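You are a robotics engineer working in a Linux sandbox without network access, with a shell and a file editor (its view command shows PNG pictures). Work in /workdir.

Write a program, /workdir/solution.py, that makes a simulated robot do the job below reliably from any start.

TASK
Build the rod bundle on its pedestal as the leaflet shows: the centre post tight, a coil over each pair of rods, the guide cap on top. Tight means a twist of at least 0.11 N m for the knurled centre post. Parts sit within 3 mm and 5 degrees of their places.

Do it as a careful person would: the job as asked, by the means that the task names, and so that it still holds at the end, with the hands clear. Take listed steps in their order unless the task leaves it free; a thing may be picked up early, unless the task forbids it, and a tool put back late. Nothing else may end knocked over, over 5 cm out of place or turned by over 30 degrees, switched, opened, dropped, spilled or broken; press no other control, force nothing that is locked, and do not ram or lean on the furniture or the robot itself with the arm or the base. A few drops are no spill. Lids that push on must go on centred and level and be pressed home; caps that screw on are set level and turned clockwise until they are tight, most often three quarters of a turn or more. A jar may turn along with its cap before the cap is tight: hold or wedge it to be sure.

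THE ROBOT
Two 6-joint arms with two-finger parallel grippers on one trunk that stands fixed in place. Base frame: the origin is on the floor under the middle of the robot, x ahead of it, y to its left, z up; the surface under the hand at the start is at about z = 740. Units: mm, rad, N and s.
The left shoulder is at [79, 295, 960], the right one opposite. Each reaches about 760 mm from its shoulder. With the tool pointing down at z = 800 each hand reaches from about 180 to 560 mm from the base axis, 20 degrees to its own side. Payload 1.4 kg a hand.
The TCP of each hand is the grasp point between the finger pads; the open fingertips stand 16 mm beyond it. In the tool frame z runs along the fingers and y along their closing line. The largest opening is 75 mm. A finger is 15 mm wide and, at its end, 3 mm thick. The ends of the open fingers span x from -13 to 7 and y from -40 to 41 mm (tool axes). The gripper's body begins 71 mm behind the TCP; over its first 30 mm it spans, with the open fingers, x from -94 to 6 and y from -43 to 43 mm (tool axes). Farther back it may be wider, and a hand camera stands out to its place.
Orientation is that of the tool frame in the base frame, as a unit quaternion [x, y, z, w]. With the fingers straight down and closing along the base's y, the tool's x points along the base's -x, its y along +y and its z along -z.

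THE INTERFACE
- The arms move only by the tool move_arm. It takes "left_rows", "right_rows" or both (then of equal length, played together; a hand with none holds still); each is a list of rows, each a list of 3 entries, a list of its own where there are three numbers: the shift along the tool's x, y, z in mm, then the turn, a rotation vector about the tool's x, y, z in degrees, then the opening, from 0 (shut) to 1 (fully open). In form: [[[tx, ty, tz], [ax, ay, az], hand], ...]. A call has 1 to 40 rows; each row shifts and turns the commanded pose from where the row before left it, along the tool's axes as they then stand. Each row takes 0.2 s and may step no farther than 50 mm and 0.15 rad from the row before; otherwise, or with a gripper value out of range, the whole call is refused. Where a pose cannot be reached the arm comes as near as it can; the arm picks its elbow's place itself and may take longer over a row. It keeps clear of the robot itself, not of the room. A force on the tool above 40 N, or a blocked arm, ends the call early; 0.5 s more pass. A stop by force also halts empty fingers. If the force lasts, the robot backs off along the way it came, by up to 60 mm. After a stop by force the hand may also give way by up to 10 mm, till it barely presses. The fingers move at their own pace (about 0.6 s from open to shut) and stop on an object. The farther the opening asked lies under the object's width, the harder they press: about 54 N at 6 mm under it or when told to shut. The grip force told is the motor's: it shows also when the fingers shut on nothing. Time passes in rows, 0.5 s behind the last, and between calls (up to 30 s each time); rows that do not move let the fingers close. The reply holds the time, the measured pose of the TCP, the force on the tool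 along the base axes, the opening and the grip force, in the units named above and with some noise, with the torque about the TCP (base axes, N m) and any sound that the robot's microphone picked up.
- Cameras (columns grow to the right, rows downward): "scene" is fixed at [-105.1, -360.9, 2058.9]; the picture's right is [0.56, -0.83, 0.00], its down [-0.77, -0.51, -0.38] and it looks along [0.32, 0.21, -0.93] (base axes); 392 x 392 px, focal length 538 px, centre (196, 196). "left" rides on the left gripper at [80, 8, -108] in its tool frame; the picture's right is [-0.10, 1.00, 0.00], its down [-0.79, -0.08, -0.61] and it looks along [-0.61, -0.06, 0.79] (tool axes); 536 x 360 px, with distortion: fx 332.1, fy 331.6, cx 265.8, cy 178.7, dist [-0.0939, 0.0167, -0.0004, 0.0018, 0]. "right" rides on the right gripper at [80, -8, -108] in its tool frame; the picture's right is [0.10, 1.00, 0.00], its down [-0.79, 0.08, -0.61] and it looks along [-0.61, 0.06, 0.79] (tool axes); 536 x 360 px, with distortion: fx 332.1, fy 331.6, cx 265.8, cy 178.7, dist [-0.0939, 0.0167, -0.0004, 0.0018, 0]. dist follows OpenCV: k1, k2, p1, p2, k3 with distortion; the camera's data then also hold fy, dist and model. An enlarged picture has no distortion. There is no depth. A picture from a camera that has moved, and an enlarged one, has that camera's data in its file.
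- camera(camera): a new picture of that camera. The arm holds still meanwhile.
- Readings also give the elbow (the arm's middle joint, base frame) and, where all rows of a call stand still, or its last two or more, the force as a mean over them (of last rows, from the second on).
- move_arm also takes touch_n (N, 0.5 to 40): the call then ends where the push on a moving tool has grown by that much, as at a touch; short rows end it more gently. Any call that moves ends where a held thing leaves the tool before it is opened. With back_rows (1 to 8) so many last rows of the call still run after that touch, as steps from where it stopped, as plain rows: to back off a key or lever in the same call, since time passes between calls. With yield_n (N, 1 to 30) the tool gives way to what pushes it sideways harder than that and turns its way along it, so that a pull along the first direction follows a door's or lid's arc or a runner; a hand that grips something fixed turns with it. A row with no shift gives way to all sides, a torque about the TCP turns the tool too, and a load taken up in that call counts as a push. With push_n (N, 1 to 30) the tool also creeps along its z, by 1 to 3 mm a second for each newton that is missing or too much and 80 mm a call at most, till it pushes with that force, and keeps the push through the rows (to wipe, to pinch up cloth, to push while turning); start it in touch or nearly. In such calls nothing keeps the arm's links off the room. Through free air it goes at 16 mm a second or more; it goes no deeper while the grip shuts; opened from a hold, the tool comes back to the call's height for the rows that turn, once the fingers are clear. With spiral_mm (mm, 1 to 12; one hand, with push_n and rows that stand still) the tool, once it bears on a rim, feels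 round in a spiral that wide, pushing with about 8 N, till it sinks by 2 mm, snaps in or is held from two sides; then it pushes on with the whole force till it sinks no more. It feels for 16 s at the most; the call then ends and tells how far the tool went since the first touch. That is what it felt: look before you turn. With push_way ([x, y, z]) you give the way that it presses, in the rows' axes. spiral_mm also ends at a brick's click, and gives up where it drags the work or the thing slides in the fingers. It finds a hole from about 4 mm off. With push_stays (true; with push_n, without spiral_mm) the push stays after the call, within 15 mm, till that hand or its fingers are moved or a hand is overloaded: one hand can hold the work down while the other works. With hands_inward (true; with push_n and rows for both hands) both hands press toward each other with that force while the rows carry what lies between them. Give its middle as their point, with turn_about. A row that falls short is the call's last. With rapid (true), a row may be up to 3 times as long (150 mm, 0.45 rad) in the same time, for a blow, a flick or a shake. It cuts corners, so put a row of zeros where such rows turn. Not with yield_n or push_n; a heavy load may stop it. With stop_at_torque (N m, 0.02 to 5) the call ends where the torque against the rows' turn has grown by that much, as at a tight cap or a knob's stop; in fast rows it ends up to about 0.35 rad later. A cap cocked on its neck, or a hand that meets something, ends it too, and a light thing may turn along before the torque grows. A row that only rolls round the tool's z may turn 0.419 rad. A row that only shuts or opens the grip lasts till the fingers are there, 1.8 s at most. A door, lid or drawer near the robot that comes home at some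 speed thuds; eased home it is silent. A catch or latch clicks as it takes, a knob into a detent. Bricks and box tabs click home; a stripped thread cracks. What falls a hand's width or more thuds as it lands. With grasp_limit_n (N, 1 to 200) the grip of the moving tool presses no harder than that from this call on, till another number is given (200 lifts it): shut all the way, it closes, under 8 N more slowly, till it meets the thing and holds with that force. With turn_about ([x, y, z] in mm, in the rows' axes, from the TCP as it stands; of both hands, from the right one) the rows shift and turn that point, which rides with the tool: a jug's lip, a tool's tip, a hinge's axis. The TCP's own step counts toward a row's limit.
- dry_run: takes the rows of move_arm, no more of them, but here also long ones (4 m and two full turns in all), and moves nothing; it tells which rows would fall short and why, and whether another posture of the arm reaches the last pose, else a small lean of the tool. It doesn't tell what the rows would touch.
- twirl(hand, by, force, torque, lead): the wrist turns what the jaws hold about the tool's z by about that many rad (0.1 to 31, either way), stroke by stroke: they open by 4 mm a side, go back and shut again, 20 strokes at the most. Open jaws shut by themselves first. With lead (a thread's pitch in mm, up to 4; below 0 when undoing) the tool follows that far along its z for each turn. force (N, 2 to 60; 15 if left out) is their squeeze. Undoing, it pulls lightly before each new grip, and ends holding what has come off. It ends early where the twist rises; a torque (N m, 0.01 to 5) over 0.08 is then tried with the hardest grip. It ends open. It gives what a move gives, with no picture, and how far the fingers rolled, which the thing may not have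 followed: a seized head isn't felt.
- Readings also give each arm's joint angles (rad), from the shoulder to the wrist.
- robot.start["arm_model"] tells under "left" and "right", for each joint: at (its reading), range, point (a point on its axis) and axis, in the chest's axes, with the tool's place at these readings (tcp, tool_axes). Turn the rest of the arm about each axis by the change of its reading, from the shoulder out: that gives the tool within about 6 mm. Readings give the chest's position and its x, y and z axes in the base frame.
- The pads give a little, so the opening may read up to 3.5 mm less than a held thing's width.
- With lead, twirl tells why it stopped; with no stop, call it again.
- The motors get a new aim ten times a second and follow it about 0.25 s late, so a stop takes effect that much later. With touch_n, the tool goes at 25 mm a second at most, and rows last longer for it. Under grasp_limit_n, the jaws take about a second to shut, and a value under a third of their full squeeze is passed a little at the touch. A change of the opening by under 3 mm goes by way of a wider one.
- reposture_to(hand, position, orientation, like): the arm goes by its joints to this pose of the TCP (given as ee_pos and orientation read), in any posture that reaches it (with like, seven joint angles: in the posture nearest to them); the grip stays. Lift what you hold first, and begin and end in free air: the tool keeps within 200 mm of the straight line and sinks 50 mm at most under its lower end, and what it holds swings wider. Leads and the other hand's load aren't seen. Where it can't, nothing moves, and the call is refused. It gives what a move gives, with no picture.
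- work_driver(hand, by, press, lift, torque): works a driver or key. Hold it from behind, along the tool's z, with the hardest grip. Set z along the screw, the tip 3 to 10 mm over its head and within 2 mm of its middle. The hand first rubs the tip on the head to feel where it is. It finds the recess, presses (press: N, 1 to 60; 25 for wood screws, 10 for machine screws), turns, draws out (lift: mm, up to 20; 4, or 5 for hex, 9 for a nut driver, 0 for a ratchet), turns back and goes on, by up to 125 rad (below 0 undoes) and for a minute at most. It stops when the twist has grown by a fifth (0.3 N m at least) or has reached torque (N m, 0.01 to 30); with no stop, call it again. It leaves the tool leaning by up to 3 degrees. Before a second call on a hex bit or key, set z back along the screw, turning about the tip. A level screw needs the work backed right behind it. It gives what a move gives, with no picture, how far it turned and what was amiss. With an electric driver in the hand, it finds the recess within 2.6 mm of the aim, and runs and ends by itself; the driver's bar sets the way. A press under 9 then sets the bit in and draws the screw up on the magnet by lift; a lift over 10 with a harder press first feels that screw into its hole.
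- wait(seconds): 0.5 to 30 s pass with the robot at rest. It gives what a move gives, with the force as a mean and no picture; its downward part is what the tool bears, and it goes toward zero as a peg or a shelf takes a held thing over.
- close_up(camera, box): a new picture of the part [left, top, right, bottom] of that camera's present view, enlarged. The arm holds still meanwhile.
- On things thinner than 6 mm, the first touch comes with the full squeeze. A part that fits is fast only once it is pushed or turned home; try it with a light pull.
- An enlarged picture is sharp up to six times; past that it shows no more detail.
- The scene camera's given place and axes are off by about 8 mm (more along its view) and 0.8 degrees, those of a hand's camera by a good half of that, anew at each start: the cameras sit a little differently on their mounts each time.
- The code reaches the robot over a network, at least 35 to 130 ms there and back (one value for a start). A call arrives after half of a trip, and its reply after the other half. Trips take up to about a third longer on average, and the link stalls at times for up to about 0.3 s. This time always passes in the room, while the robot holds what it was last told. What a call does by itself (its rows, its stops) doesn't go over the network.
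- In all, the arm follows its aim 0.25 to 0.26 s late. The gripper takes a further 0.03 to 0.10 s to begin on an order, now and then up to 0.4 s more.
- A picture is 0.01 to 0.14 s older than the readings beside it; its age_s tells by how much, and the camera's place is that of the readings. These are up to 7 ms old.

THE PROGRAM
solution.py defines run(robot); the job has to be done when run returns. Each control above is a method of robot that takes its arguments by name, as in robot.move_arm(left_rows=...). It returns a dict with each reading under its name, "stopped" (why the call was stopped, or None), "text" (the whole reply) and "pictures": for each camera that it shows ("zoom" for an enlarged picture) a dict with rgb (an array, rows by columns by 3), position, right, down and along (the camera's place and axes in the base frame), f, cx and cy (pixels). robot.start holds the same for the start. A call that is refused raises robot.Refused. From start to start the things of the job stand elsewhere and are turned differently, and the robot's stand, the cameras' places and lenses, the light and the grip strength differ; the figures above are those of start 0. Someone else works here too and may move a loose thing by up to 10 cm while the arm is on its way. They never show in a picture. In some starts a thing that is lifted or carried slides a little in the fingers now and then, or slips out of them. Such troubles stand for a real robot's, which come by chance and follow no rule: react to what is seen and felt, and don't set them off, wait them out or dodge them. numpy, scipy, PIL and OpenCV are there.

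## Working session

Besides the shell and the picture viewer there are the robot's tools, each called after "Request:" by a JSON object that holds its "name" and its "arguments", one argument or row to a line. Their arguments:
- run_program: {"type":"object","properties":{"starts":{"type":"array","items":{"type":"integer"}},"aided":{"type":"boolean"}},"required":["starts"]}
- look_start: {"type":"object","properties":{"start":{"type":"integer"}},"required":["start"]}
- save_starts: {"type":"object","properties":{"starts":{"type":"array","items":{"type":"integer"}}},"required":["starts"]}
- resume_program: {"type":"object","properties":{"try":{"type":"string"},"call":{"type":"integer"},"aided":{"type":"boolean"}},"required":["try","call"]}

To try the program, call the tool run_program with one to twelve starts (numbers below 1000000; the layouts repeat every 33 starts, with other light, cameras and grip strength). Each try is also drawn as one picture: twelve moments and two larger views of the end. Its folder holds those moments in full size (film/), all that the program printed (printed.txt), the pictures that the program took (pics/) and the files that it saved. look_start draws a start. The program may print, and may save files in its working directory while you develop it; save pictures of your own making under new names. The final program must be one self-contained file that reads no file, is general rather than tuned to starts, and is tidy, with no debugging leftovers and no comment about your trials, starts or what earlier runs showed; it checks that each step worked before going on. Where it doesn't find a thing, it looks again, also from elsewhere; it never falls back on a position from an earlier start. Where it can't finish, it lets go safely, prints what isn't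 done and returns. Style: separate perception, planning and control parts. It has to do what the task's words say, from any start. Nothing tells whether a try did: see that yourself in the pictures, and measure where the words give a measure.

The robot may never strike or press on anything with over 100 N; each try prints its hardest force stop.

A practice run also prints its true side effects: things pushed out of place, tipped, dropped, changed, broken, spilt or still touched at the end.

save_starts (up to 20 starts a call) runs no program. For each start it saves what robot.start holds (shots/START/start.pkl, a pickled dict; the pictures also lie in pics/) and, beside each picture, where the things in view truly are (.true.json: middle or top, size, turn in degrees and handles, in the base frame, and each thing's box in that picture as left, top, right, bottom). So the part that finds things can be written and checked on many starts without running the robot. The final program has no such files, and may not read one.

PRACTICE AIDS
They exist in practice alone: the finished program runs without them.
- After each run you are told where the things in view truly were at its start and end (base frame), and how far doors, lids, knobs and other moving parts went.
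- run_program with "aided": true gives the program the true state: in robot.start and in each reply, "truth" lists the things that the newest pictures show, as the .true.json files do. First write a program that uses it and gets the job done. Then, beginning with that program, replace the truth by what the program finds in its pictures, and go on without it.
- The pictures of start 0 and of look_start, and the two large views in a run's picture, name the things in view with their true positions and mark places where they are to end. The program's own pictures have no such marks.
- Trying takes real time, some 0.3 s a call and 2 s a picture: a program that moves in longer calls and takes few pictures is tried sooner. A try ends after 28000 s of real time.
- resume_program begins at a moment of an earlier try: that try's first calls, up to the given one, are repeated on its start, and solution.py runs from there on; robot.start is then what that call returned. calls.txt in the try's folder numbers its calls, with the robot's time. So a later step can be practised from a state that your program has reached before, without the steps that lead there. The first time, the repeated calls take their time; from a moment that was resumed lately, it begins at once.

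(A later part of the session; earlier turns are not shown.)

```bash
cd /workdir && cat src/h_job.py
```

```text
# =====================================================================================
# The job
# =====================================================================================
class Unfinished(Exception):
    """A step failed for good."""


class Job:
    TIGHT = 0.25  # N m; well over the twist asked, as the reading includes the wrist's friction
    PARK = {"left": -0.25, "right": -0.5}  # swing of each arm at rest
    COUNTS = {RACK: 1, COLLAR: 1, POST: 1, CAP: 1, COIL: 4}
    # Swing, yaw and pitch in degrees, radius and height of the poses from which a hand surveys its side.
    SURVEY = ((0, 50, 10, 300, 290), (30, 25, 20, 340, 260), (30, -75, 10, 260, 260), (0, -100, 0, 340, 260),
              (0, -50, 10, 260, 260))

    def __init__(self, robot):
        self.arms = [Arm(robot, "left"), Arm(robot, "right")]
        self.scene = Scene()
        self.pedestal = None
        self.last_place = np.array([400.0, 0.0, TABLE_Z])

    def park(self, arm):
        goal = arm.raised(self.PARK[arm.side])
        if abs(arm.joints - goal).max() > 0.1:
            arm.travel(self.scene, goal)

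    def take_over(self, arm):
        """Clears the way for one arm."""
        for other in self.arms:
            if other is not arm:
                self.park(other)

    # ---- getting to know the table
    def sweep(self, arm):
        """Wide pictures from high up, each with its joint angles."""
        self.take_over(arm)
        shots = []
        for swing, yaw, pitch, radius, height in self.SURVEY:
            arm.travel(self.scene, arm.raised(swing * DEG, yaw * DEG, pitch * DEG, radius, height))
            shots.append((arm.look(), arm.joints))
        return shots

    def find_fingers(self, arm, shots):
        """Corrects the place of the camera on the hand by where it sees the fingers."""
        steady = copy(shots[0][0])
        steady.image = np.mean([view.image for view, _ in shots], axis=0)
        steady.camera, steady.hidden = arm.mount, 0 * steady.hidden
        fingers = find_fingertips(steady, arm.width)
        if fingers.score < 0.6:
            return False
        arm.mount = inverse(fingers.pose) @ arm.mount
        return True

    def sight_pedestal(self, arm, view, joints, place, floors):
        seen = recognise(view, arm.palette.masks(view)["cream"], PEDESTAL, place, PEDESTAL.postures, floors, 2)
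        if seen is None or seen.score < 0.7 or len(visible_edges(view, PEDESTAL, seen.pose)) < 110:
            return []
        return [Sighting(arm.kinematics, joints, replace(seen, pose=arm.mount @ inverse(view.camera) @ seen.pose))]

    def wide_views(self, shots):
        views = [(arm, arm.reseat(view, joints)) for arm in shots for view, joints in shots[arm]]
        return [(view, arm.palette.masks(view)) for arm, view in views]

    def take_stock(self, shots):
        """Lists the things that the wide pictures of both arms show."""
        views = self.wide_views(shots)
        self.scene.bounds, self.scene.spots = table_bounds(views), bare_spots(views)
        self.scene.things = [self.pedestal, find_leaflet(views)]
        update_stock(self.scene, views, self.COUNTS)
        for rack in self.scene.loose(RACK):
            self.scene.things += racked_rods(rack)

    def prepare(self):
        shots, sightings = {}, []
        for arm in self.arms:
            arm.set_opening(Gripper.FULL)
            shots[arm] = self.sweep(arm)
            arm.palette = Palette([view for view, _ in shots[arm]])
            self.find_fingers(arm, shots[arm])
            for view, joints in shots[arm]:
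                view = arm.reseat(view, joints)
                for place in blob_places(view, arm.palette.masks(view)["cream"], PEDESTAL):
                    sightings += self.sight_pedestal(arm, view, joints, place, TABLE_Z + np.arange(-45, 46, 15))
        self.pedestal = calibrate(sightings)
        self.take_stock(shots)
        for arm in self.arms[::-1]:
            self.take_over(arm)
            centre = self.pedestal.pose[:3, 3]
            options, _ = viewpoints(self.scene, arm, centre, (230, 280, 330), gap=38)
            for q in spread_out(options, 7):
                arm.travel(self.scene, q)
                view = arm.look(centre, 230)
                sightings += self.sight_pedestal(arm, view, arm.joints, centre, TABLE_Z + np.arange(-15, 16, 15))
            self.pedestal = calibrate(sightings)
        self.take_stock(shots)

    def search(self, shape, near):
        """Looks over the table anew, until all loose parts of a kind are known."""
        for arm in sorted(self.arms, key=lambda arm: distance(arm.kinematics.base, near)):
            counts = {kind: count - len(self.scene.fitted(kind)) for kind, count in self.COUNTS.items()}
            update_stock(self.scene, self.wide_views({arm: self.sweep(arm)}), counts, upset=True)
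            if len(self.scene.loose(shape)) >= counts[shape]:
                return

    # ---- close looks
    def among(self, view, target=None):
        """A view with all that may hide a thing in it."""
        loads = [arm.load for arm in self.arms if arm.held is not None and arm.held is not target]
        return view.among([thing for thing in self.scene.things + loads if thing is not target])

    def see(self, view, thing, mm=1.5, degrees=1.0):
        """A known thing as a view shows it."""
        seen = refit(self.among(view, thing), thing, mm, degrees)
        note("see", self.among(view, thing), seen, untwist(inverse(thing.pose) @ seen.pose))
        return seen

    def aligned(self, view):
        """A view with its camera put right by the pedestal and the collar, as far as it shows them."""
        view = copy(view)
        for base in [self.pedestal] + self.scene.fitted(COLLAR):
            seen = self.see(view, base, 1.5, 0.4)
            if seen.score > 0.6 and seen.found > 40:
                view.camera = base.pose @ inverse(seen.pose) @ view.camera
        return view

    def inspect(self, arm, part, unlike):
        """Finds out from close by how a part lies."""
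        racks = [rack for rack in self.scene.loose(RACK) if part.shape is ROD and rack.distance(part.pose[:3, 3]) < 0]
        subject = racks[0] if racks else part
        shape = subject.shape
        arm.travel(self.scene, side_view(self.scene, arm, subject.middle, [unlike]))
        view = self.scene.unhidden(arm.look(subject.middle, 60 + shape.size), subject)
        seen = recognise(view, arm.palette.masks(view)[shape.colour], shape, subject.middle, shape.postures,
                         (TABLE_Z + (8 if racks else 4),))
        note("inspect", view, seen)
        if seen is None or seen.score < 0.5:
            self.scene.things.remove(subject)
            raise Setback(f"the {shape.name} isn't where it was")
        subject.pose, subject.cov, subject.score, subject.inspected = seen.pose, seen.cov, seen.score, True
        for rod in self.scene.loose(ROD) if racks else ():
            racked = min(racked_rods(subject), key=lambda other: distance(other.middle, rod.middle))
            rod.pose, rod.cov, rod.inspected = racked.pose, racked.cov, True

    def check_hold(self, arm, view):
        """Measures how the part sits in the hand."""
        if not arm.holds:
            raise Setback(f"the {arm.held.shape.name} slipped out of the fingers")
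        before = arm.held
        arm.held = fit_held(self.among(view, arm.held), arm.tool, arm.held)
        note("held", self.among(view, arm.held), arm.load, untwist(shift(-PAD) @ arm.held.pose @ inverse(before.pose) @ shift(PAD)))

    def confirm(self, view, seat):
        """Whether an aligned view shows a part in its seat; its pose is brought up to date."""
        part = seat.part
        seen = fit_edges(self.among(view, part), Thing(part.shape, seat.pose, spread(seat.pose, *part.shape.play, seat.pose)))
        note("confirm", self.among(view, part), seen, untwist(inverse(seat.pose) @ seen.pose))
        off = distance(seen.middle, apply(seat.pose, part.shape.middle)), np.linalg.norm(untwist(inverse(seat.pose) @ seen.pose)[3:])
        if seen.score < 0.6 or seen.found < 20 or off[0] > 3.5 or off[1] > 5 * DEG:
            return False
        part.pose, part.cov = seen.pose, spread(seen.pose, 0.3, 0.3)
        return True

    def review(self, arm, seats, slant=0.7):
        """Looks from several sides until each part is seen in its seat; gives the seats where it isn't."""
        middle, ways = np.mean([seat.part.middle for seat in seats], axis=0), []
        while seats and len(ways) < 3:
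            arm.travel(self.scene, side_view(self.scene, arm, middle, ways, slant))
            view = self.aligned(arm.look(middle, 170))
            ways.append(middle - view.eye)
            seats = [seat for seat in seats if not self.confirm(view, seat)]
        return seats

    # ---- taking a part
    def choose(self, seat):
        """The loose part that is best taken for a seat, seen from close by, and the way to take it."""
        shape, target = seat.shape, seat.pose[:3, 3]
        if len(self.scene.loose(shape)) + len(self.scene.fitted(shape)) < self.COUNTS.get(shape, len(HOLES)):
            self.search(shape, self.last_place)
        parts = sorted(self.scene.loose(shape), key=lambda part: distance(part.middle, target * (0, 1, 1)))
        if not parts:
            raise Setback(f"no {shape.name} is to be seen")
        grasp, part = plan_fetch(self.scene, self.arms, parts[:2 if shape is ROD else 4], seat)
        self.last_place = part.middle
        if not part.inspected:
            self.take_over(grasp.arm)
            eye = (rise(LIFT) @ part.pose @ grasp.frame @ grasp.arm.mount)[:3, 3]
            self.inspect(grasp.arm, part, part.middle - eye)
            grasp, part = plan_fetch(self.scene, self.arms, [part], seat)
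        return grasp, part

    def take(self, grasp, part):
        arm, shape = grasp.arm, part.shape
        self.take_over(arm)
        note("grasp", grasp, part)
        arm.opening = grasp.opening
        arm.travel(self.scene, arm.kinematics.joints(rise(LIFT) @ part.pose @ grasp.frame))
        seen = self.see(arm.look(part.middle, 30 + shape.size), part)
        if seen.score < 0.5 or distance(seen.middle, part.middle) > 8:
            self.scene.things.remove(part)
            raise Setback(f"the {shape.name} isn't where it was")
        part.pose, part.cov, part.inspected = seen.pose, seen.cov, False
        goal = part.pose @ grasp.frame
        arm.anchor()
        arm.straight(rise(20.0) @ goal)
        arm.straight(goal, 6.0)
        miss = arm.settle(goal, 1.0, PAD, 2)
        arm.set_opening(0, grasp_limit_n=200)
        note("closed", miss, arm.width, untwist(inverse(goal) @ arm.tool))
        if abs(arm.width + 1 - grasp.width) > 3:
            arm.set_opening(grasp.opening)
            raise Setback(f"the fingers missed the {shape.name}")
        self.scene.things.remove(part)
        arm.held, arm.gripped = pinched(shape, inverse(arm.tool) @ part.pose, grasp.frame), arm.width
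        arm.relax()
        arm.bearing = shape.weight
        arm.straight(rise(LIFT) @ arm.tool)
        self.check_hold(arm, arm.look(arm.load.middle, 30 + shape.size))

    # ---- fitting a part
    def line_up(self, arm, seat):
        """The seat's pose as the hand's camera sees it, and how far its mouth lies aside."""
        mouth = apply(seat.pose, seat.shape.foot + UP * seat.entry)
        points = np.vstack([*arm.load.pieces(), circle(40, mouth, 12), circle(40, mouth - 30 * UP, 12)])
        view = arm.look((points.min(0) + points.max(0)) / 2, 0.75 * distance(points.min(0), points.max(0)))
        self.check_hold(arm, view)
        if seat.rods:
            pairs = [(rod, self.see(view, rod, 1.5, 0.5)) for rod in seat.rods]
            shifts = [seen.top - rod.top for rod, seen in pairs if seen.score > 0.5 and seen.found > 15]
            lean = np.mean([rod.top - rod.pose[:3, 3] for rod in seat.rods], axis=0) * (1, 1, 0)
            return shift(np.mean(shifts or [np.zeros(3)], axis=0)) @ seat.pose, lean
        seen = seat.base and self.see(view, seat.base, 1.5, 0.5)
        return seen.pose @ seat.place if seen and seen.score > 0.5 else seat.pose, np.zeros(3)

    def lower(self, arm, seat, target, aside, drop):
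        """Lowers the held part from its hover into the seat; tells whether it got there."""
        goal, foot = target @ inverse(arm.held.pose), apply(arm.held.pose, seat.shape.foot)

        def height():
            off = apply(arm.tool, foot) - apply(goal, foot)
            note("off", off, arm.force)
            return off[2]

        height()
        arm.anchor()
        arm.straight(shift(aside) @ rise(seat.entry + 9.0) @ goal, 5.0)
        height()
        arm.anchor()
        depth = min(seat.entry - drop + 5.0, 13.0)
        arm.straight(shift(aside) @ rise(seat.entry - depth) @ goal, 4.0)
        if seat.base is None:
            return True
        blocked = seat.entry - min(seat.entry / 2, 6)
        if height() > blocked:
            arm.feel(5, 8)
            note("feel", ROBOT.log[-1][2]["text"].split("\n")[-1][-250:])
            if height() > blocked:
                return False
        for level in np.linspace(seat.entry - depth, drop or -5.0, int((seat.entry - drop) / 35) + 2)[1:]:
            arm.straight(rise(level) @ goal, 7.0)
            if height() > max(level, 0) + 7:
                return False
        return True

    def place(self, arm, seat):
        """Puts the held part into a seat and lets it go."""
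        for attempt in range(4):
            alike, drop, cost = plan_seating(self.scene, arm, seat)
            if not np.isfinite(cost):
                raise Setback(f"the {seat.shape.name} can't be fitted as it is held")
            hover = rise(seat.entry + HOVER) @ seat.pose @ alike @ inverse(arm.held.pose)
            note("place", seat.shape.name, seat.pose[:3, 3], drop, cost)
            if attempt:
                arm.anchor()
                arm.straight(rise(hover[2, 3] - arm.tool[2, 3]) @ arm.tool)
                arm.straight(hover)
            else:
                arm.travel(self.scene, arm.kinematics.joints(hover))
            before = arm.load
            target, aside = self.line_up(arm, seat)
            if distance(arm.load.middle, before.middle) > 4 or angle_between(arm.load.pose[:3, 2], before.pose[:3, 2]) > 4 * DEG:
                continue
            if self.lower(arm, seat, target @ alike, aside, drop):
                break
        else:
            raise Setback(f"the {seat.shape.name} doesn't go in")
        arm.relax()
        arm.held = None
        arm.set_opening(arm.width + 1 + RELEASE)
        arm.anchor()
        seat.part = Thing(seat.shape, seat.pose, spread(seat.pose, 1.0, 1.0))
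        self.scene.things.append(seat.part)
        arm.straight(rise(seat.clear_height(drop) - drop) @ arm.tool)

    def deliver(self, seat):
        """Brings a part to a seat, if need be by way of a resting place."""
        for _ in range(4):
            if not any(arm.held for arm in self.arms):
                self.take(*self.choose(seat))
            arm = next(arm for arm in self.arms if arm.held)
            hold = [Grasp(0.0, arm, inverse(arm.held.pose), arm.width, arm.width)]
            onward = that_seat(self.scene, all_grasps(self.arms, seat.shape), seat)
            _, goal = plan_delivery(self.scene, hold, onward, seat)
            self.place(arm, goal)
            if goal is seat:
                seat.part.fitted = True
                return arm
        raise Setback(f"the {seat.shape.name} can't be brought to its place")

    def verify(self, arm, seat):
        """Makes sure that a part that was just let go sits in its seat."""
        if not self.confirm(self.aligned(arm.look(seat.part.middle, 190)), seat) and self.review(arm, [seat]):
            self.scene.things.remove(seat.part)
            self.last_place, seat.part = seat.part.middle, None
            raise Setback(f"the {seat.shape.name} isn't in its place")

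    def fit(self, seat):
        self.verify(self.deliver(seat), seat)
        return seat.part

    # ---- tightening the post
    def tighten(self, arm, post):
        """Turns the post by small steps with the hardest grip; tells whether the twist rose to TIGHT."""
        arm.set_opening(0, grasp_limit_n=200)
        arm.relax()
        twists = [0.0]
        while len(twists) < 14 and np.mean(twists[-2:]) < self.TIGHT:
            turned = turned_about(arm.kinematics.tool(arm.wanted), turn("z", -3 * DEG), post.middle)
            arm.follow([arm.kinematics.joints(turned)], rest=2, may_stop=True)
            twists.append(arm.moment[2])
        note("tighten", np.array(twists) * 100)
        arm.relax()
        arm.set_opening(POST.LOOSE)
        return np.mean(twists[-2:]) >= self.TIGHT

    def screw_down(self, seat):
        post = seat.part
        arm, tools = plan_stroke(self.scene, self.arms, post)
        note("stroke", arm.side, len(tools))
        self.take_over(arm)
        arm.opening = POST.LOOSE
        arm.travel(self.scene, arm.kinematics.joints(rise(LIFT) @ tools[0]))
        arm.anchor()
        arm.straight(tools[0])
        turns, tight, stroke = 0.0, False, tools
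        while turns < 7 and not tight:
            arm.settle(stroke[0], 2.0, PAD, 2)
            arm.set_opening(0, grasp_limit_n=20)
            if abs(arm.width + 1 - POST.grips[0].width) > 3:
                arm.set_opening(POST.LOOSE)
                raise Setback("the fingers missed the post")
            reply = arm.follow(arm.kinematics.joints(rise(-3.0) @ stroke[2::2]), rest=2, rapid=True, stop_at_torque=0.08,
                               may_stop=True)
            reached = int(np.argmin(angle_between(tools[:, :3, 1], arm.tool[:3, 1])))
            turns += max(reached, 10) * STROKE_STEP / 360
            note("turn", turns, reply["stopped"] is not None, arm.width, arm.moment * 100)
            stroke = rise(-min(turns * POST.LEAD, POST.THREAD)) @ tools
            arm.relax()
            arm.set_opening(POST.LOOSE)
            arm.anchor()
            arm.follow(arm.kinematics.joints(stroke[:reached + 1:2][::-1]), rapid=True)
            if reply["stopped"] or turns > POST.THREAD / POST.LEAD + 0.3:
                arm.settle(stroke[0], 1.5, PAD, 2)
                tight = self.tighten(arm, post)
        arm.anchor()
        arm.straight(rise(LIFT) @ arm.tool)
        if not tight:
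            raise Setback("the post doesn't get tight")
        return arm

    # ---- the whole job
    def mount_collar(self):
        self.collar_seat = Seat(COLLAR, self.pedestal, rise(PEDESTAL.SOCKET_HEIGHT + COLLAR.DISC), COLLAR.FOOT)
        self.collar = self.fit(self.collar_seat)

    def mount_post(self):
        seat = Seat(POST, self.collar, rise(COLLAR.HUB + POST.THREAD), COLLAR.STUD - COLLAR.HUB - POST.THREAD)
        self.fit(seat)
        arm = self.screw_down(seat)
        seat.place = rise(COLLAR.HUB)
        seat.part.pose = seat.pose
        self.collar.fitted = False
        self.confirm(self.aligned(arm.look(self.collar.middle, 190)), self.collar_seat)
        self.collar.fitted = True
        self.verify(arm, seat)

    def rod_seats(self):
        base = min((arm.kinematics.base for arm in self.arms), key=lambda base: distance(base, self.scene.loose(RACK)[0].middle))
        seats = [Seat(ROD, self.collar, shift(hole - UP * COLLAR.DEPTH), COLLAR.DEPTH, (0, 8)) for hole in HOLES]
        return sorted(seats, key=lambda seat: -distance(seat.pose[:3, 3], base))

    def coil_seats(self):
        seats = [Seat(COIL, self.collar, Q @ shift((PAIR_RADIUS, 0, COIL.HALF)), ROD.LENGTH - COLLAR.DEPTH, range(0, 81, 8))
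                 for Q in QUARTERS]
        for seat in seats:
            seat.rods = sorted(self.scene.fitted(ROD), key=lambda rod: distance(rod.middle, seat.pose[:3, 3]))[:2]
        return sorted(seats, key=lambda seat: seat.pose[:3, 3] @ (-1, 0.3, 0))

    def cap_seat(self):
        top = COLLAR.HUB + POST.LENGTH
        return Seat(CAP, self.collar, rise(top + CAP.DISC), ROD.LENGTH - COLLAR.DEPTH - top, rods=self.scene.fitted(ROD))
```

```bash
cd /workdir && cat src/f_planning.py
```

```text
# =====================================================================================
# Planning
# =====================================================================================
class Setback(Exception):
    """A step didn't go as planned; it may be tried again."""


class Scene:
    """What is known to be in the way."""

    SHELF = np.array([0.0, 0.0, 826.0]), np.array([165.0, 440.0, 36.0])  # the plate that the arms stand on
    FAR = 40.0  # greater gaps than this aren't told apart

    def __init__(self):
        self.things = []
        self.bounds = np.array([(-np.inf, -np.inf), (np.inf, np.inf)])
        self.spots = np.zeros((0, 4))

    def loose(self, shape):
        return [thing for thing in self.things if thing.shape is shape and not thing.fitted]

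    def fitted(self, shape):
        return [thing for thing in self.things if thing.shape is shape and thing.fitted]

    def on_table(self, point):
        return np.all((point[:2] > self.bounds[0] + 10) & (point[:2] < self.bounds[1] - 10))

    def gap_to_things(self, spheres, ignore=()):
        """The least gap to anything but the table, for each set of spheres (..., n, 4)."""
        centres, radii = spheres[..., :3], spheres[..., 3]
        gaps = np.minimum(self.bounds[1, 1] - centres[..., 1] - radii, self.FAR)
        near = centres[..., 0] < 250
        gaps[near] = np.minimum(gaps[near], box_distance(centres[near], *self.SHELF) - radii[near])
        squares = (centres ** 2).sum(-1)
        for thing in self.things:
            if thing not in ignore:
                middle, reach = thing.middle, thing.shape.size / 2 + self.FAR + radii
                near = squares - 2 * centres @ middle + middle @ middle < reach ** 2
                if near.any():
                    gaps[near] = np.minimum(gaps[near], thing.distance(centres[near]) - radii[near])
        return gaps.min(-1)

    def unhidden(self, view, target):
        """The view, with the things that may stand in front of a target counted as hidden."""
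        reach, height = distance(view.eye, target.middle), target.middle[2]
        return view.without([piece for thing in self.things if thing is not target
                             for piece in thing.pieces()
                             if distance(view.eye, piece).min() < reach and piece[:, 2].max() > height + 1
                             and apply(inverse(view.camera), piece)[:, 2].min() > 20])


def gap_to_table(spheres):
    """The big spheres also keep over the flat things that lie on the table."""
    radii = spheres[..., 3]
    return (spheres[..., 2] - TABLE_Z - radii - np.where(radii > 10, 15, 0)).min(-1)


def carried(T, spheres):
    """Spheres (n, 4) at each of the poses T."""
    centres = apply(T, spheres[:, :3])
    return np.concatenate([centres, np.broadcast_to(spheres[:, 3:], centres.shape[:-1] + (1,))], -1)


def hand_spheres(arm, q, opening, load=None):
    """Spheres for the hand, the forearm and a load (a thing in the tool's frame) at joint angles q."""
    spheres = arm.gripper.spheres(opening)
    if load is not None:
        spheres = np.vstack([spheres, load.shape.spheres(load.pose)])
    return np.concatenate([carried(arm.kinematics.tool(q), spheres), arm_spheres(arm.kinematics, q)], -2)


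def hand_clearance(scene, arm, q):
    """The room that a hand has on its way.  It keeps well over the table, where things may have been moved."""
    spheres = hand_spheres(arm, q, max(arm.opening, arm.width), arm.held)
    return np.minimum(scene.gap_to_things(spheres), 0.3 * gap_to_table(spheres))


def joint_line(kinematics, a, b, step, angle=0.13):
    """Joint angles from a to b, so dense that the tool shifts by at most step and turns by at most angle."""
    tools = kinematics.ideal_tool(np.linspace(a, b, 9))
    moves = untwist(inverse(tools[:-1]) @ tools[1:])
    need = 8 * max(np.linalg.norm(moves[:, :3], axis=1).max() / step, np.linalg.norm(moves[:, 3:], axis=1).max() / angle)
    return np.linspace(a, b, int(need) + 2)[1:]


def tool_line(kinematics, a, b, step):
    """Joint angles that take the tool straight from pose a to pose b."""
    move = untwist(inverse(a) @ b)
    count = int(max(np.linalg.norm(move[:3]) / step, np.linalg.norm(move[3:]) / 0.1)) + 1
    return kinematics.joints(a @ twist(np.outer(np.arange(1, count + 1) / count, move)))


def plan_route(scene, arm, goal, wanted=18.0):
    """Corners of a free route in joint space.  At each end it may go up, or first sideways and then up."""
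    kinematics = arm.kinematics

    def gaps(q):
        return hand_clearance(scene, arm, q)

    def exits(q, floor):
        """Ways out of one end, as (length, joint angles along the way)."""
        tool, found = kinematics.tool(q), []
        for aside in np.vstack([np.zeros(3), circle(65, (0, 0, 0), 8)]):
            moved = shift(aside) @ tool
            path = np.vstack([q, tool_line(kinematics, tool, moved, 9), tool_line(kinematics, moved, rise(199.0) @ moved, 12.5)])
            good = np.cumprod((kinematics.margin(path) > min(0.03, kinematics.margin(q))) & (gaps(path) > floor)).sum()
            for up in (0, 2, 4, 6, 9, 12, 16):
                if len(path) - 16 + up <= good:
                    found.append((1.5 * np.linalg.norm(aside) + 12.5 * up, path[:len(path) - 16 + up]))
        return found or [(0.0, q[None])]

    ends = [min(wanted, gap) for gap in gaps(np.array([arm.joints, goal]))]

    def shortfall(a, b, step):
        path = joint_line(kinematics, a, b, step, step / 120)
        places = kinematics.tool(path)[:, :3, 3]
        need = np.min([gap - 1.5 + 0.15 * distance(places, kinematics.tool(q)[:3, 3])
                       for gap, q in zip(ends, (arm.joints, goal))], axis=0)
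        return (np.minimum(need, wanted) - gaps(path)).max()

    if shortfall(arm.joints, goal, 10) <= 0:
        return [goal[None]]
    pairs = [(a + b, out, into) for a, out in exits(arm.joints, ends[0] - 2.5) for b, into in exits(goal, ends[1] - 2.5)]
    pairs.sort(key=lambda pair: pair[0])
    best = (np.inf, None)
    for via in ([], [arm.raised((arm.joints[0] + goal[0]) / 2)]):
        for _, out, into in pairs[:40] + pairs[40::max(1, len(pairs) // 80)]:
            corners = [out[-1], *via, into[-1]]
            if max(shortfall(a, b, 35) for a, b in zip(corners, corners[1:])) < best[0]:
                lack = max(shortfall(a, b, 10) for a, b in zip(corners, corners[1:]))
                best = min(best, (lack, [out, *[q[None] for q in via], into[-1:], into[::-1]]), key=lambda b: b[0])
                if lack <= 0:
                    return best[1]
    if best[0] > wanted - 6:
        raise Setback("no free route")
    return best[1]


def viewpoints(scene, arm, point, ranges, gap=25.0):
    """Joint angles from which the hand's camera sees a point past the fingers, and the ways it then looks."""
    kinematics = arm.kinematics
    heading = np.arctan2(*(point - kinematics.base)[1::-1])
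    yaw, pitch, across, up, reach = grid(np.arange(-75, 76, 25), np.arange(-30, 41, 14), (-0.25, 0, 0.25),
                                         (-0.12, -0.3), ranges)
    hands = hand_down(heading + yaw * DEG, pitch * DEG)
    seen = apply(arm.mount, unit(np.c_[across, up, 1 + 0 * up]) * reach[:, None])
    tools = pose(hands[:, :3, :3], point - np.einsum("nij,nj->ni", hands[:, :3, :3], seen))
    q = kinematics.joints(tools)
    good = np.flatnonzero(kinematics.margin(q) > 0.12)
    eyes = (tools[good] @ arm.mount)[:, :3, 3]
    sight = np.linspace(eyes, point, 16, axis=1)[:, :-3]
    open_view = scene.gap_to_things(np.concatenate([sight, 0 * sight[..., :1]], -1),
                                    [thing for thing in scene.things if thing.shape is not LEAFLET]) > 5
    good, eyes = good[open_view], eyes[open_view]
    free = np.concatenate([hand_clearance(scene, arm, part) > gap for part in np.array_split(q[good], 8)])
    return q[good[free]], unit(point - eyes[free])


def spread_out(q, count):
    """So many of these joint angles, as unlike as can be, in the order of the wrist's roll."""
    scaled = q / (q.std(0) + 0.1)
    chosen = [int(np.argmax(distance(scaled, scaled.mean(0))))]
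    while len(chosen) < min(count, len(q)):
        chosen.append(int(np.argmax(distance(scaled[:, None], scaled[chosen]).min(1))))
    return q[sorted(chosen, key=lambda i: q[i, 5])]


LIFT = 45.0    # the hand comes down on a part from this height, and lifts it as far
HOVER = 22.0   # the gap under a part when it is lined up with its seat
RELEASE = 6.0  # how much wider than a part the fingers open to let it go
STROKE_STEP = 7  # degrees between the poses of a stroke
RELAY = 3.0    # the cost of setting a part down on its way


@dataclass(eq=False)
class Seat:
    """Where a part is to go: a place in the frame of a base, or of the world where there is no base."""

    shape: Shape
    base: Thing
    place: np.ndarray
    entry: float = 0.0   # how far above the place the part first meets what it goes into or onto
    drops: tuple = (0,)  # how far it may be left to slide home by itself
    rods: tuple = ()     # the rods that it slides over
    part: Thing = None

    @property
    def pose(self):
        return self.place if self.base is None else self.base.pose @ self.place

    def clear_height(self, drop):
        """How far above its place at the seat the hand goes when it has let go."""
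        return max(self.entry + HOVER + 3, drop + LIFT)


@dataclass
class Grasp:
    cost: float
    arm: "Arm"
    frame: np.ndarray  # of the tool, in the part's frame
    width: float
    opening: float


def working_costs(scene, arm, tools, heights, opening, part=None):
    """What it costs to work at each tool pose and straight above it; infinite without reach or room."""
    _, first, same = np.unique(np.rint(tools[:, :3] * (300, 300, 300, 3)).reshape(-1, 12) + 0.0, axis=0,
                               return_index=True, return_inverse=True)
    tools, costs = tools[first], np.full(len(first), np.inf)
    q = arm.kinematics.joints(rise(heights)[:, None] @ tools)
    margin = arm.kinematics.margin(q).min(0)
    good = np.flatnonzero((margin > 0.07) & (tools[:, 2, 2] < 0.1))
    spheres = hand_spheres(arm, q[:, good], opening)
    room, tight = scene.gap_to_things(spheres, [part]).min(0), gap_to_table(spheres).min(0)
    if part is not None:
        tight = np.minimum(tight, (part.distance(spheres[..., :3]) - spheres[..., 3]).min((0, 2)))
    lean = angle_between(tools[good, :3, 2], -UP)
    cost = (0.22 / margin[good]) ** 2 + 10 / np.maximum(room, 0.1) + 2 / np.maximum(tight, 0.1) + (lean / 0.8) ** 2
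    costs[good] = np.where((room > 1.2) & (tight > 0.8), cost, np.inf)
    return costs[same.ravel()]


def sight_costs(scene, arm, tools, point):
    """What it costs that the camera, at each tool pose, sees a point badly or not at all."""
    cameras = tools @ arm.mount
    seen = apply(inverse(cameras), [point])[:, 0]
    ray = point + unit(cameras[:, :3, 3] - point)[:, None] * np.arange(20, 130, 6)[:, None]
    gaps = scene.gap_to_things(np.concatenate([ray, 0 * ray[..., :1]], -1))
    return 10 * np.clip(-seen[:, 1] / seen[:, 2] - 0.25, 0, 0.4) + 0.4 * np.clip(6 - gaps, 0, 8)


def seating_costs(scene, arm, seat, frames, width):
    """Costs for each way to hold a part, each like turn of its seat, and each drop."""
    tools = (seat.pose @ seat.shape.alike @ frames[:, None]).reshape(-1, 4, 4)
    costs = np.stack([working_costs(scene, arm, tools, np.array([drop, seat.clear_height(drop)]), width + RELEASE)
                      + (drop / 20) ** 2 for drop in seat.drops], -1)
    good = np.isfinite(costs).any(1)
    mouth = apply(seat.pose, seat.shape.foot + UP * seat.entry)
    costs[good] += sight_costs(scene, arm, rise(seat.entry + HOVER) @ tools[good], mouth)[:, None]
    return costs.reshape(len(frames), len(seat.shape.alike), -1)


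def all_grasps(arms, shape):
    return [Grasp(grip.cost, arm, frame, grip.width, Gripper.FULL)
            for arm in arms for grip in shape.grips for frame in grip.frames()]


def batches(grasps):
    """Grasps in groups of the same arm and width, each with its frames."""
    for arm, width in {(grasp.arm, grasp.width): None for grasp in grasps}:
        batch = [grasp for grasp in grasps if grasp.arm is arm and grasp.width == width]
        yield arm, width, batch, np.array([grasp.frame for grasp in batch])


def that_take(scene, grasps, part):
    """Those of the grasps that can take a part as it lies, with the cost of that added."""
    found = []
    for arm, width, batch, frames in batches(grasps):
        openings = np.minimum(width + np.array([24, 16, 10]), Gripper.FULL)
        costs = np.array([working_costs(scene, arm, part.pose @ frames, np.array([0, 20, LIFT]), opening, part)
                          + 12 / (opening - width) for opening in openings])
        found += [replace(grasp, cost=grasp.cost + cost.min(), opening=openings[np.argmin(cost)])
                  for grasp, cost in zip(batch, costs.T) if np.isfinite(cost.min())]
    return found


def that_seat(scene, grasps, seat):
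    """Those of the grasps that can bring a part to a seat, with the cost of that added."""
    found = []
    for arm, width, batch, frames in batches(grasps):
        costs = seating_costs(scene, arm, seat, frames, width).min((1, 2))
        found += [replace(grasp, cost=grasp.cost + cost) for grasp, cost in zip(batch, costs) if np.isfinite(cost)]
    return found


def cheapest(grasps):
    return min(grasps, key=lambda grasp: grasp.cost, default=Grasp(np.inf, None, None, 0, 0))


def plan_seating(scene, arm, seat):
    """The like turn of a seat and the drop that suit the part as the hand holds it, and their cost."""
    costs = seating_costs(scene, arm, seat, inverse(arm.held.pose)[None], arm.width)[0]
    alike, drop = np.unravel_index(np.argmin(costs), costs.shape)
    return seat.shape.alike[alike], seat.drops[drop], costs.min()


def resting_seats(scene, shape, near):
    """Where a part may be set down upright, to be taken anew."""
    if shape is ROD:
        return [Seat(ROD, rack, shift(place - UP * RACK.DEPTH), RACK.DEPTH) for rack in scene.loose(RACK)
                for place in RACK.PLACES
                if all(distance(rod.pose[:3, 3], apply(rack.pose, place)) > 25 for rod in scene.loose(ROD))]
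    spots = scene.spots[scene.spots[:, 3] > shape.size / 2 + 12, :3]
    spots = spots[scene.gap_to_things(np.c_[spots, 0 * spots[:, 0] + shape.size / 2][:, None]) > 20]
    chosen = []
    for spot in spots[np.argsort(distance(spots, near))]:
        if len(chosen) < 14 and all(distance(spot, other) > 55 for other in chosen):
            chosen.append(spot)
    yaws = range(0, 180, 30) if shape is COIL else (0,)
    return [Seat(shape, None, shift(spot - shape.foot) @ turned) for spot in chosen for turned in resting(yaws)]


def plan_delivery(scene, grasps, onward, seat):
    """The best of the grasps for a seat, and the seat to go to with it: that one or a resting place.

    Onward are all the grasps that could bring a part to the seat."""
    best = cheapest(that_seat(scene, grasps, seat)), seat
    least = cheapest(onward).cost
    if best[0].cost > cheapest(grasps).cost + least + RELAY + 5:
        onward = [grasp for grasp in onward if grasp.cost < least + 4]
        rests = [(cheapest(that_take(scene, onward, Thing(seat.shape, rest.pose))).cost + RELAY, rest)
                 for rest in resting_seats(scene, seat.shape, seat.pose[:3, 3] * (0.8, 0.5, 1))]
        for cost, rest in sorted(rests, key=lambda entry: entry[0]):
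            if cost + cheapest(grasps).cost + 2 < best[0].cost:
                first = cheapest(that_seat(scene, grasps, rest))
                if first.cost + cost < best[0].cost:
                    best = replace(first, cost=first.cost + cost), rest
    return best


def plan_fetch(scene, arms, parts, seat):
    """Which of the parts to take for a seat, and how."""
    grasps = all_grasps(arms, seat.shape)
    onward = that_seat(scene, grasps, seat)
    options = [(cheapest(that_take(scene, onward, part)), part) for part in parts]
    for part in parts:
        if min(grasp.cost for grasp, _ in options) > cheapest(onward).cost + RELAY + 8:
            options.append((plan_delivery(scene, that_take(scene, grasps, part), onward, seat)[0], part))
    grasp, part = min(options, key=lambda option: option[0].cost)
    if grasp.arm is None:
        raise Setback(f"no {seat.shape.name} can be taken")
    return grasp, part


def side_view(scene, arm, point, unlike=(), slant=0.7):
    """Joint angles for a close look at a point, from other sides than the given ways of looking."""
    q, ways = viewpoints(scene, arm, point, (190, 240, 320))
    if not len(q):
        raise Setback("no place to look from")
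    eyes = (arm.kinematics.tool(q) @ arm.mount)[:, :3, 3]
    costs = (sum(8 * np.maximum(0.7 - angle_between(ways, way), 0) for way in unlike) + distance(eyes, point) / 80
             + 4 * abs(angle_between(ways, -UP) - slant) + 0.5 * distance(q, arm.joints))
    return q[np.argmin(costs)]


def plan_stroke(scene, arms, post):
    """The longest clockwise turn that a hand can give the post: the arm, and its tool's poses in order."""
    strokes = []
    for arm in arms:
        for pitch in range(0, 41, 10):
            tools = post.pose @ replace(POST.grips[0], spins=range(360, -360, -STROKE_STEP), pitches=(pitch,)).frames()
            good = working_costs(scene, arm, tools, np.array([0, LIFT]), POST.LOOSE, post) < 7
            ends = np.flatnonzero(np.diff(np.r_[0, good, 0]))
            strokes += [(b - a - pitch / 5, arm, tools[a:b]) for a, b in zip(ends[::2], ends[1::2]) if b - a > 5]
    if not strokes:
        raise Setback("no hand can turn the post")
    return max(strokes, key=lambda stroke: stroke[0])[1:]
```

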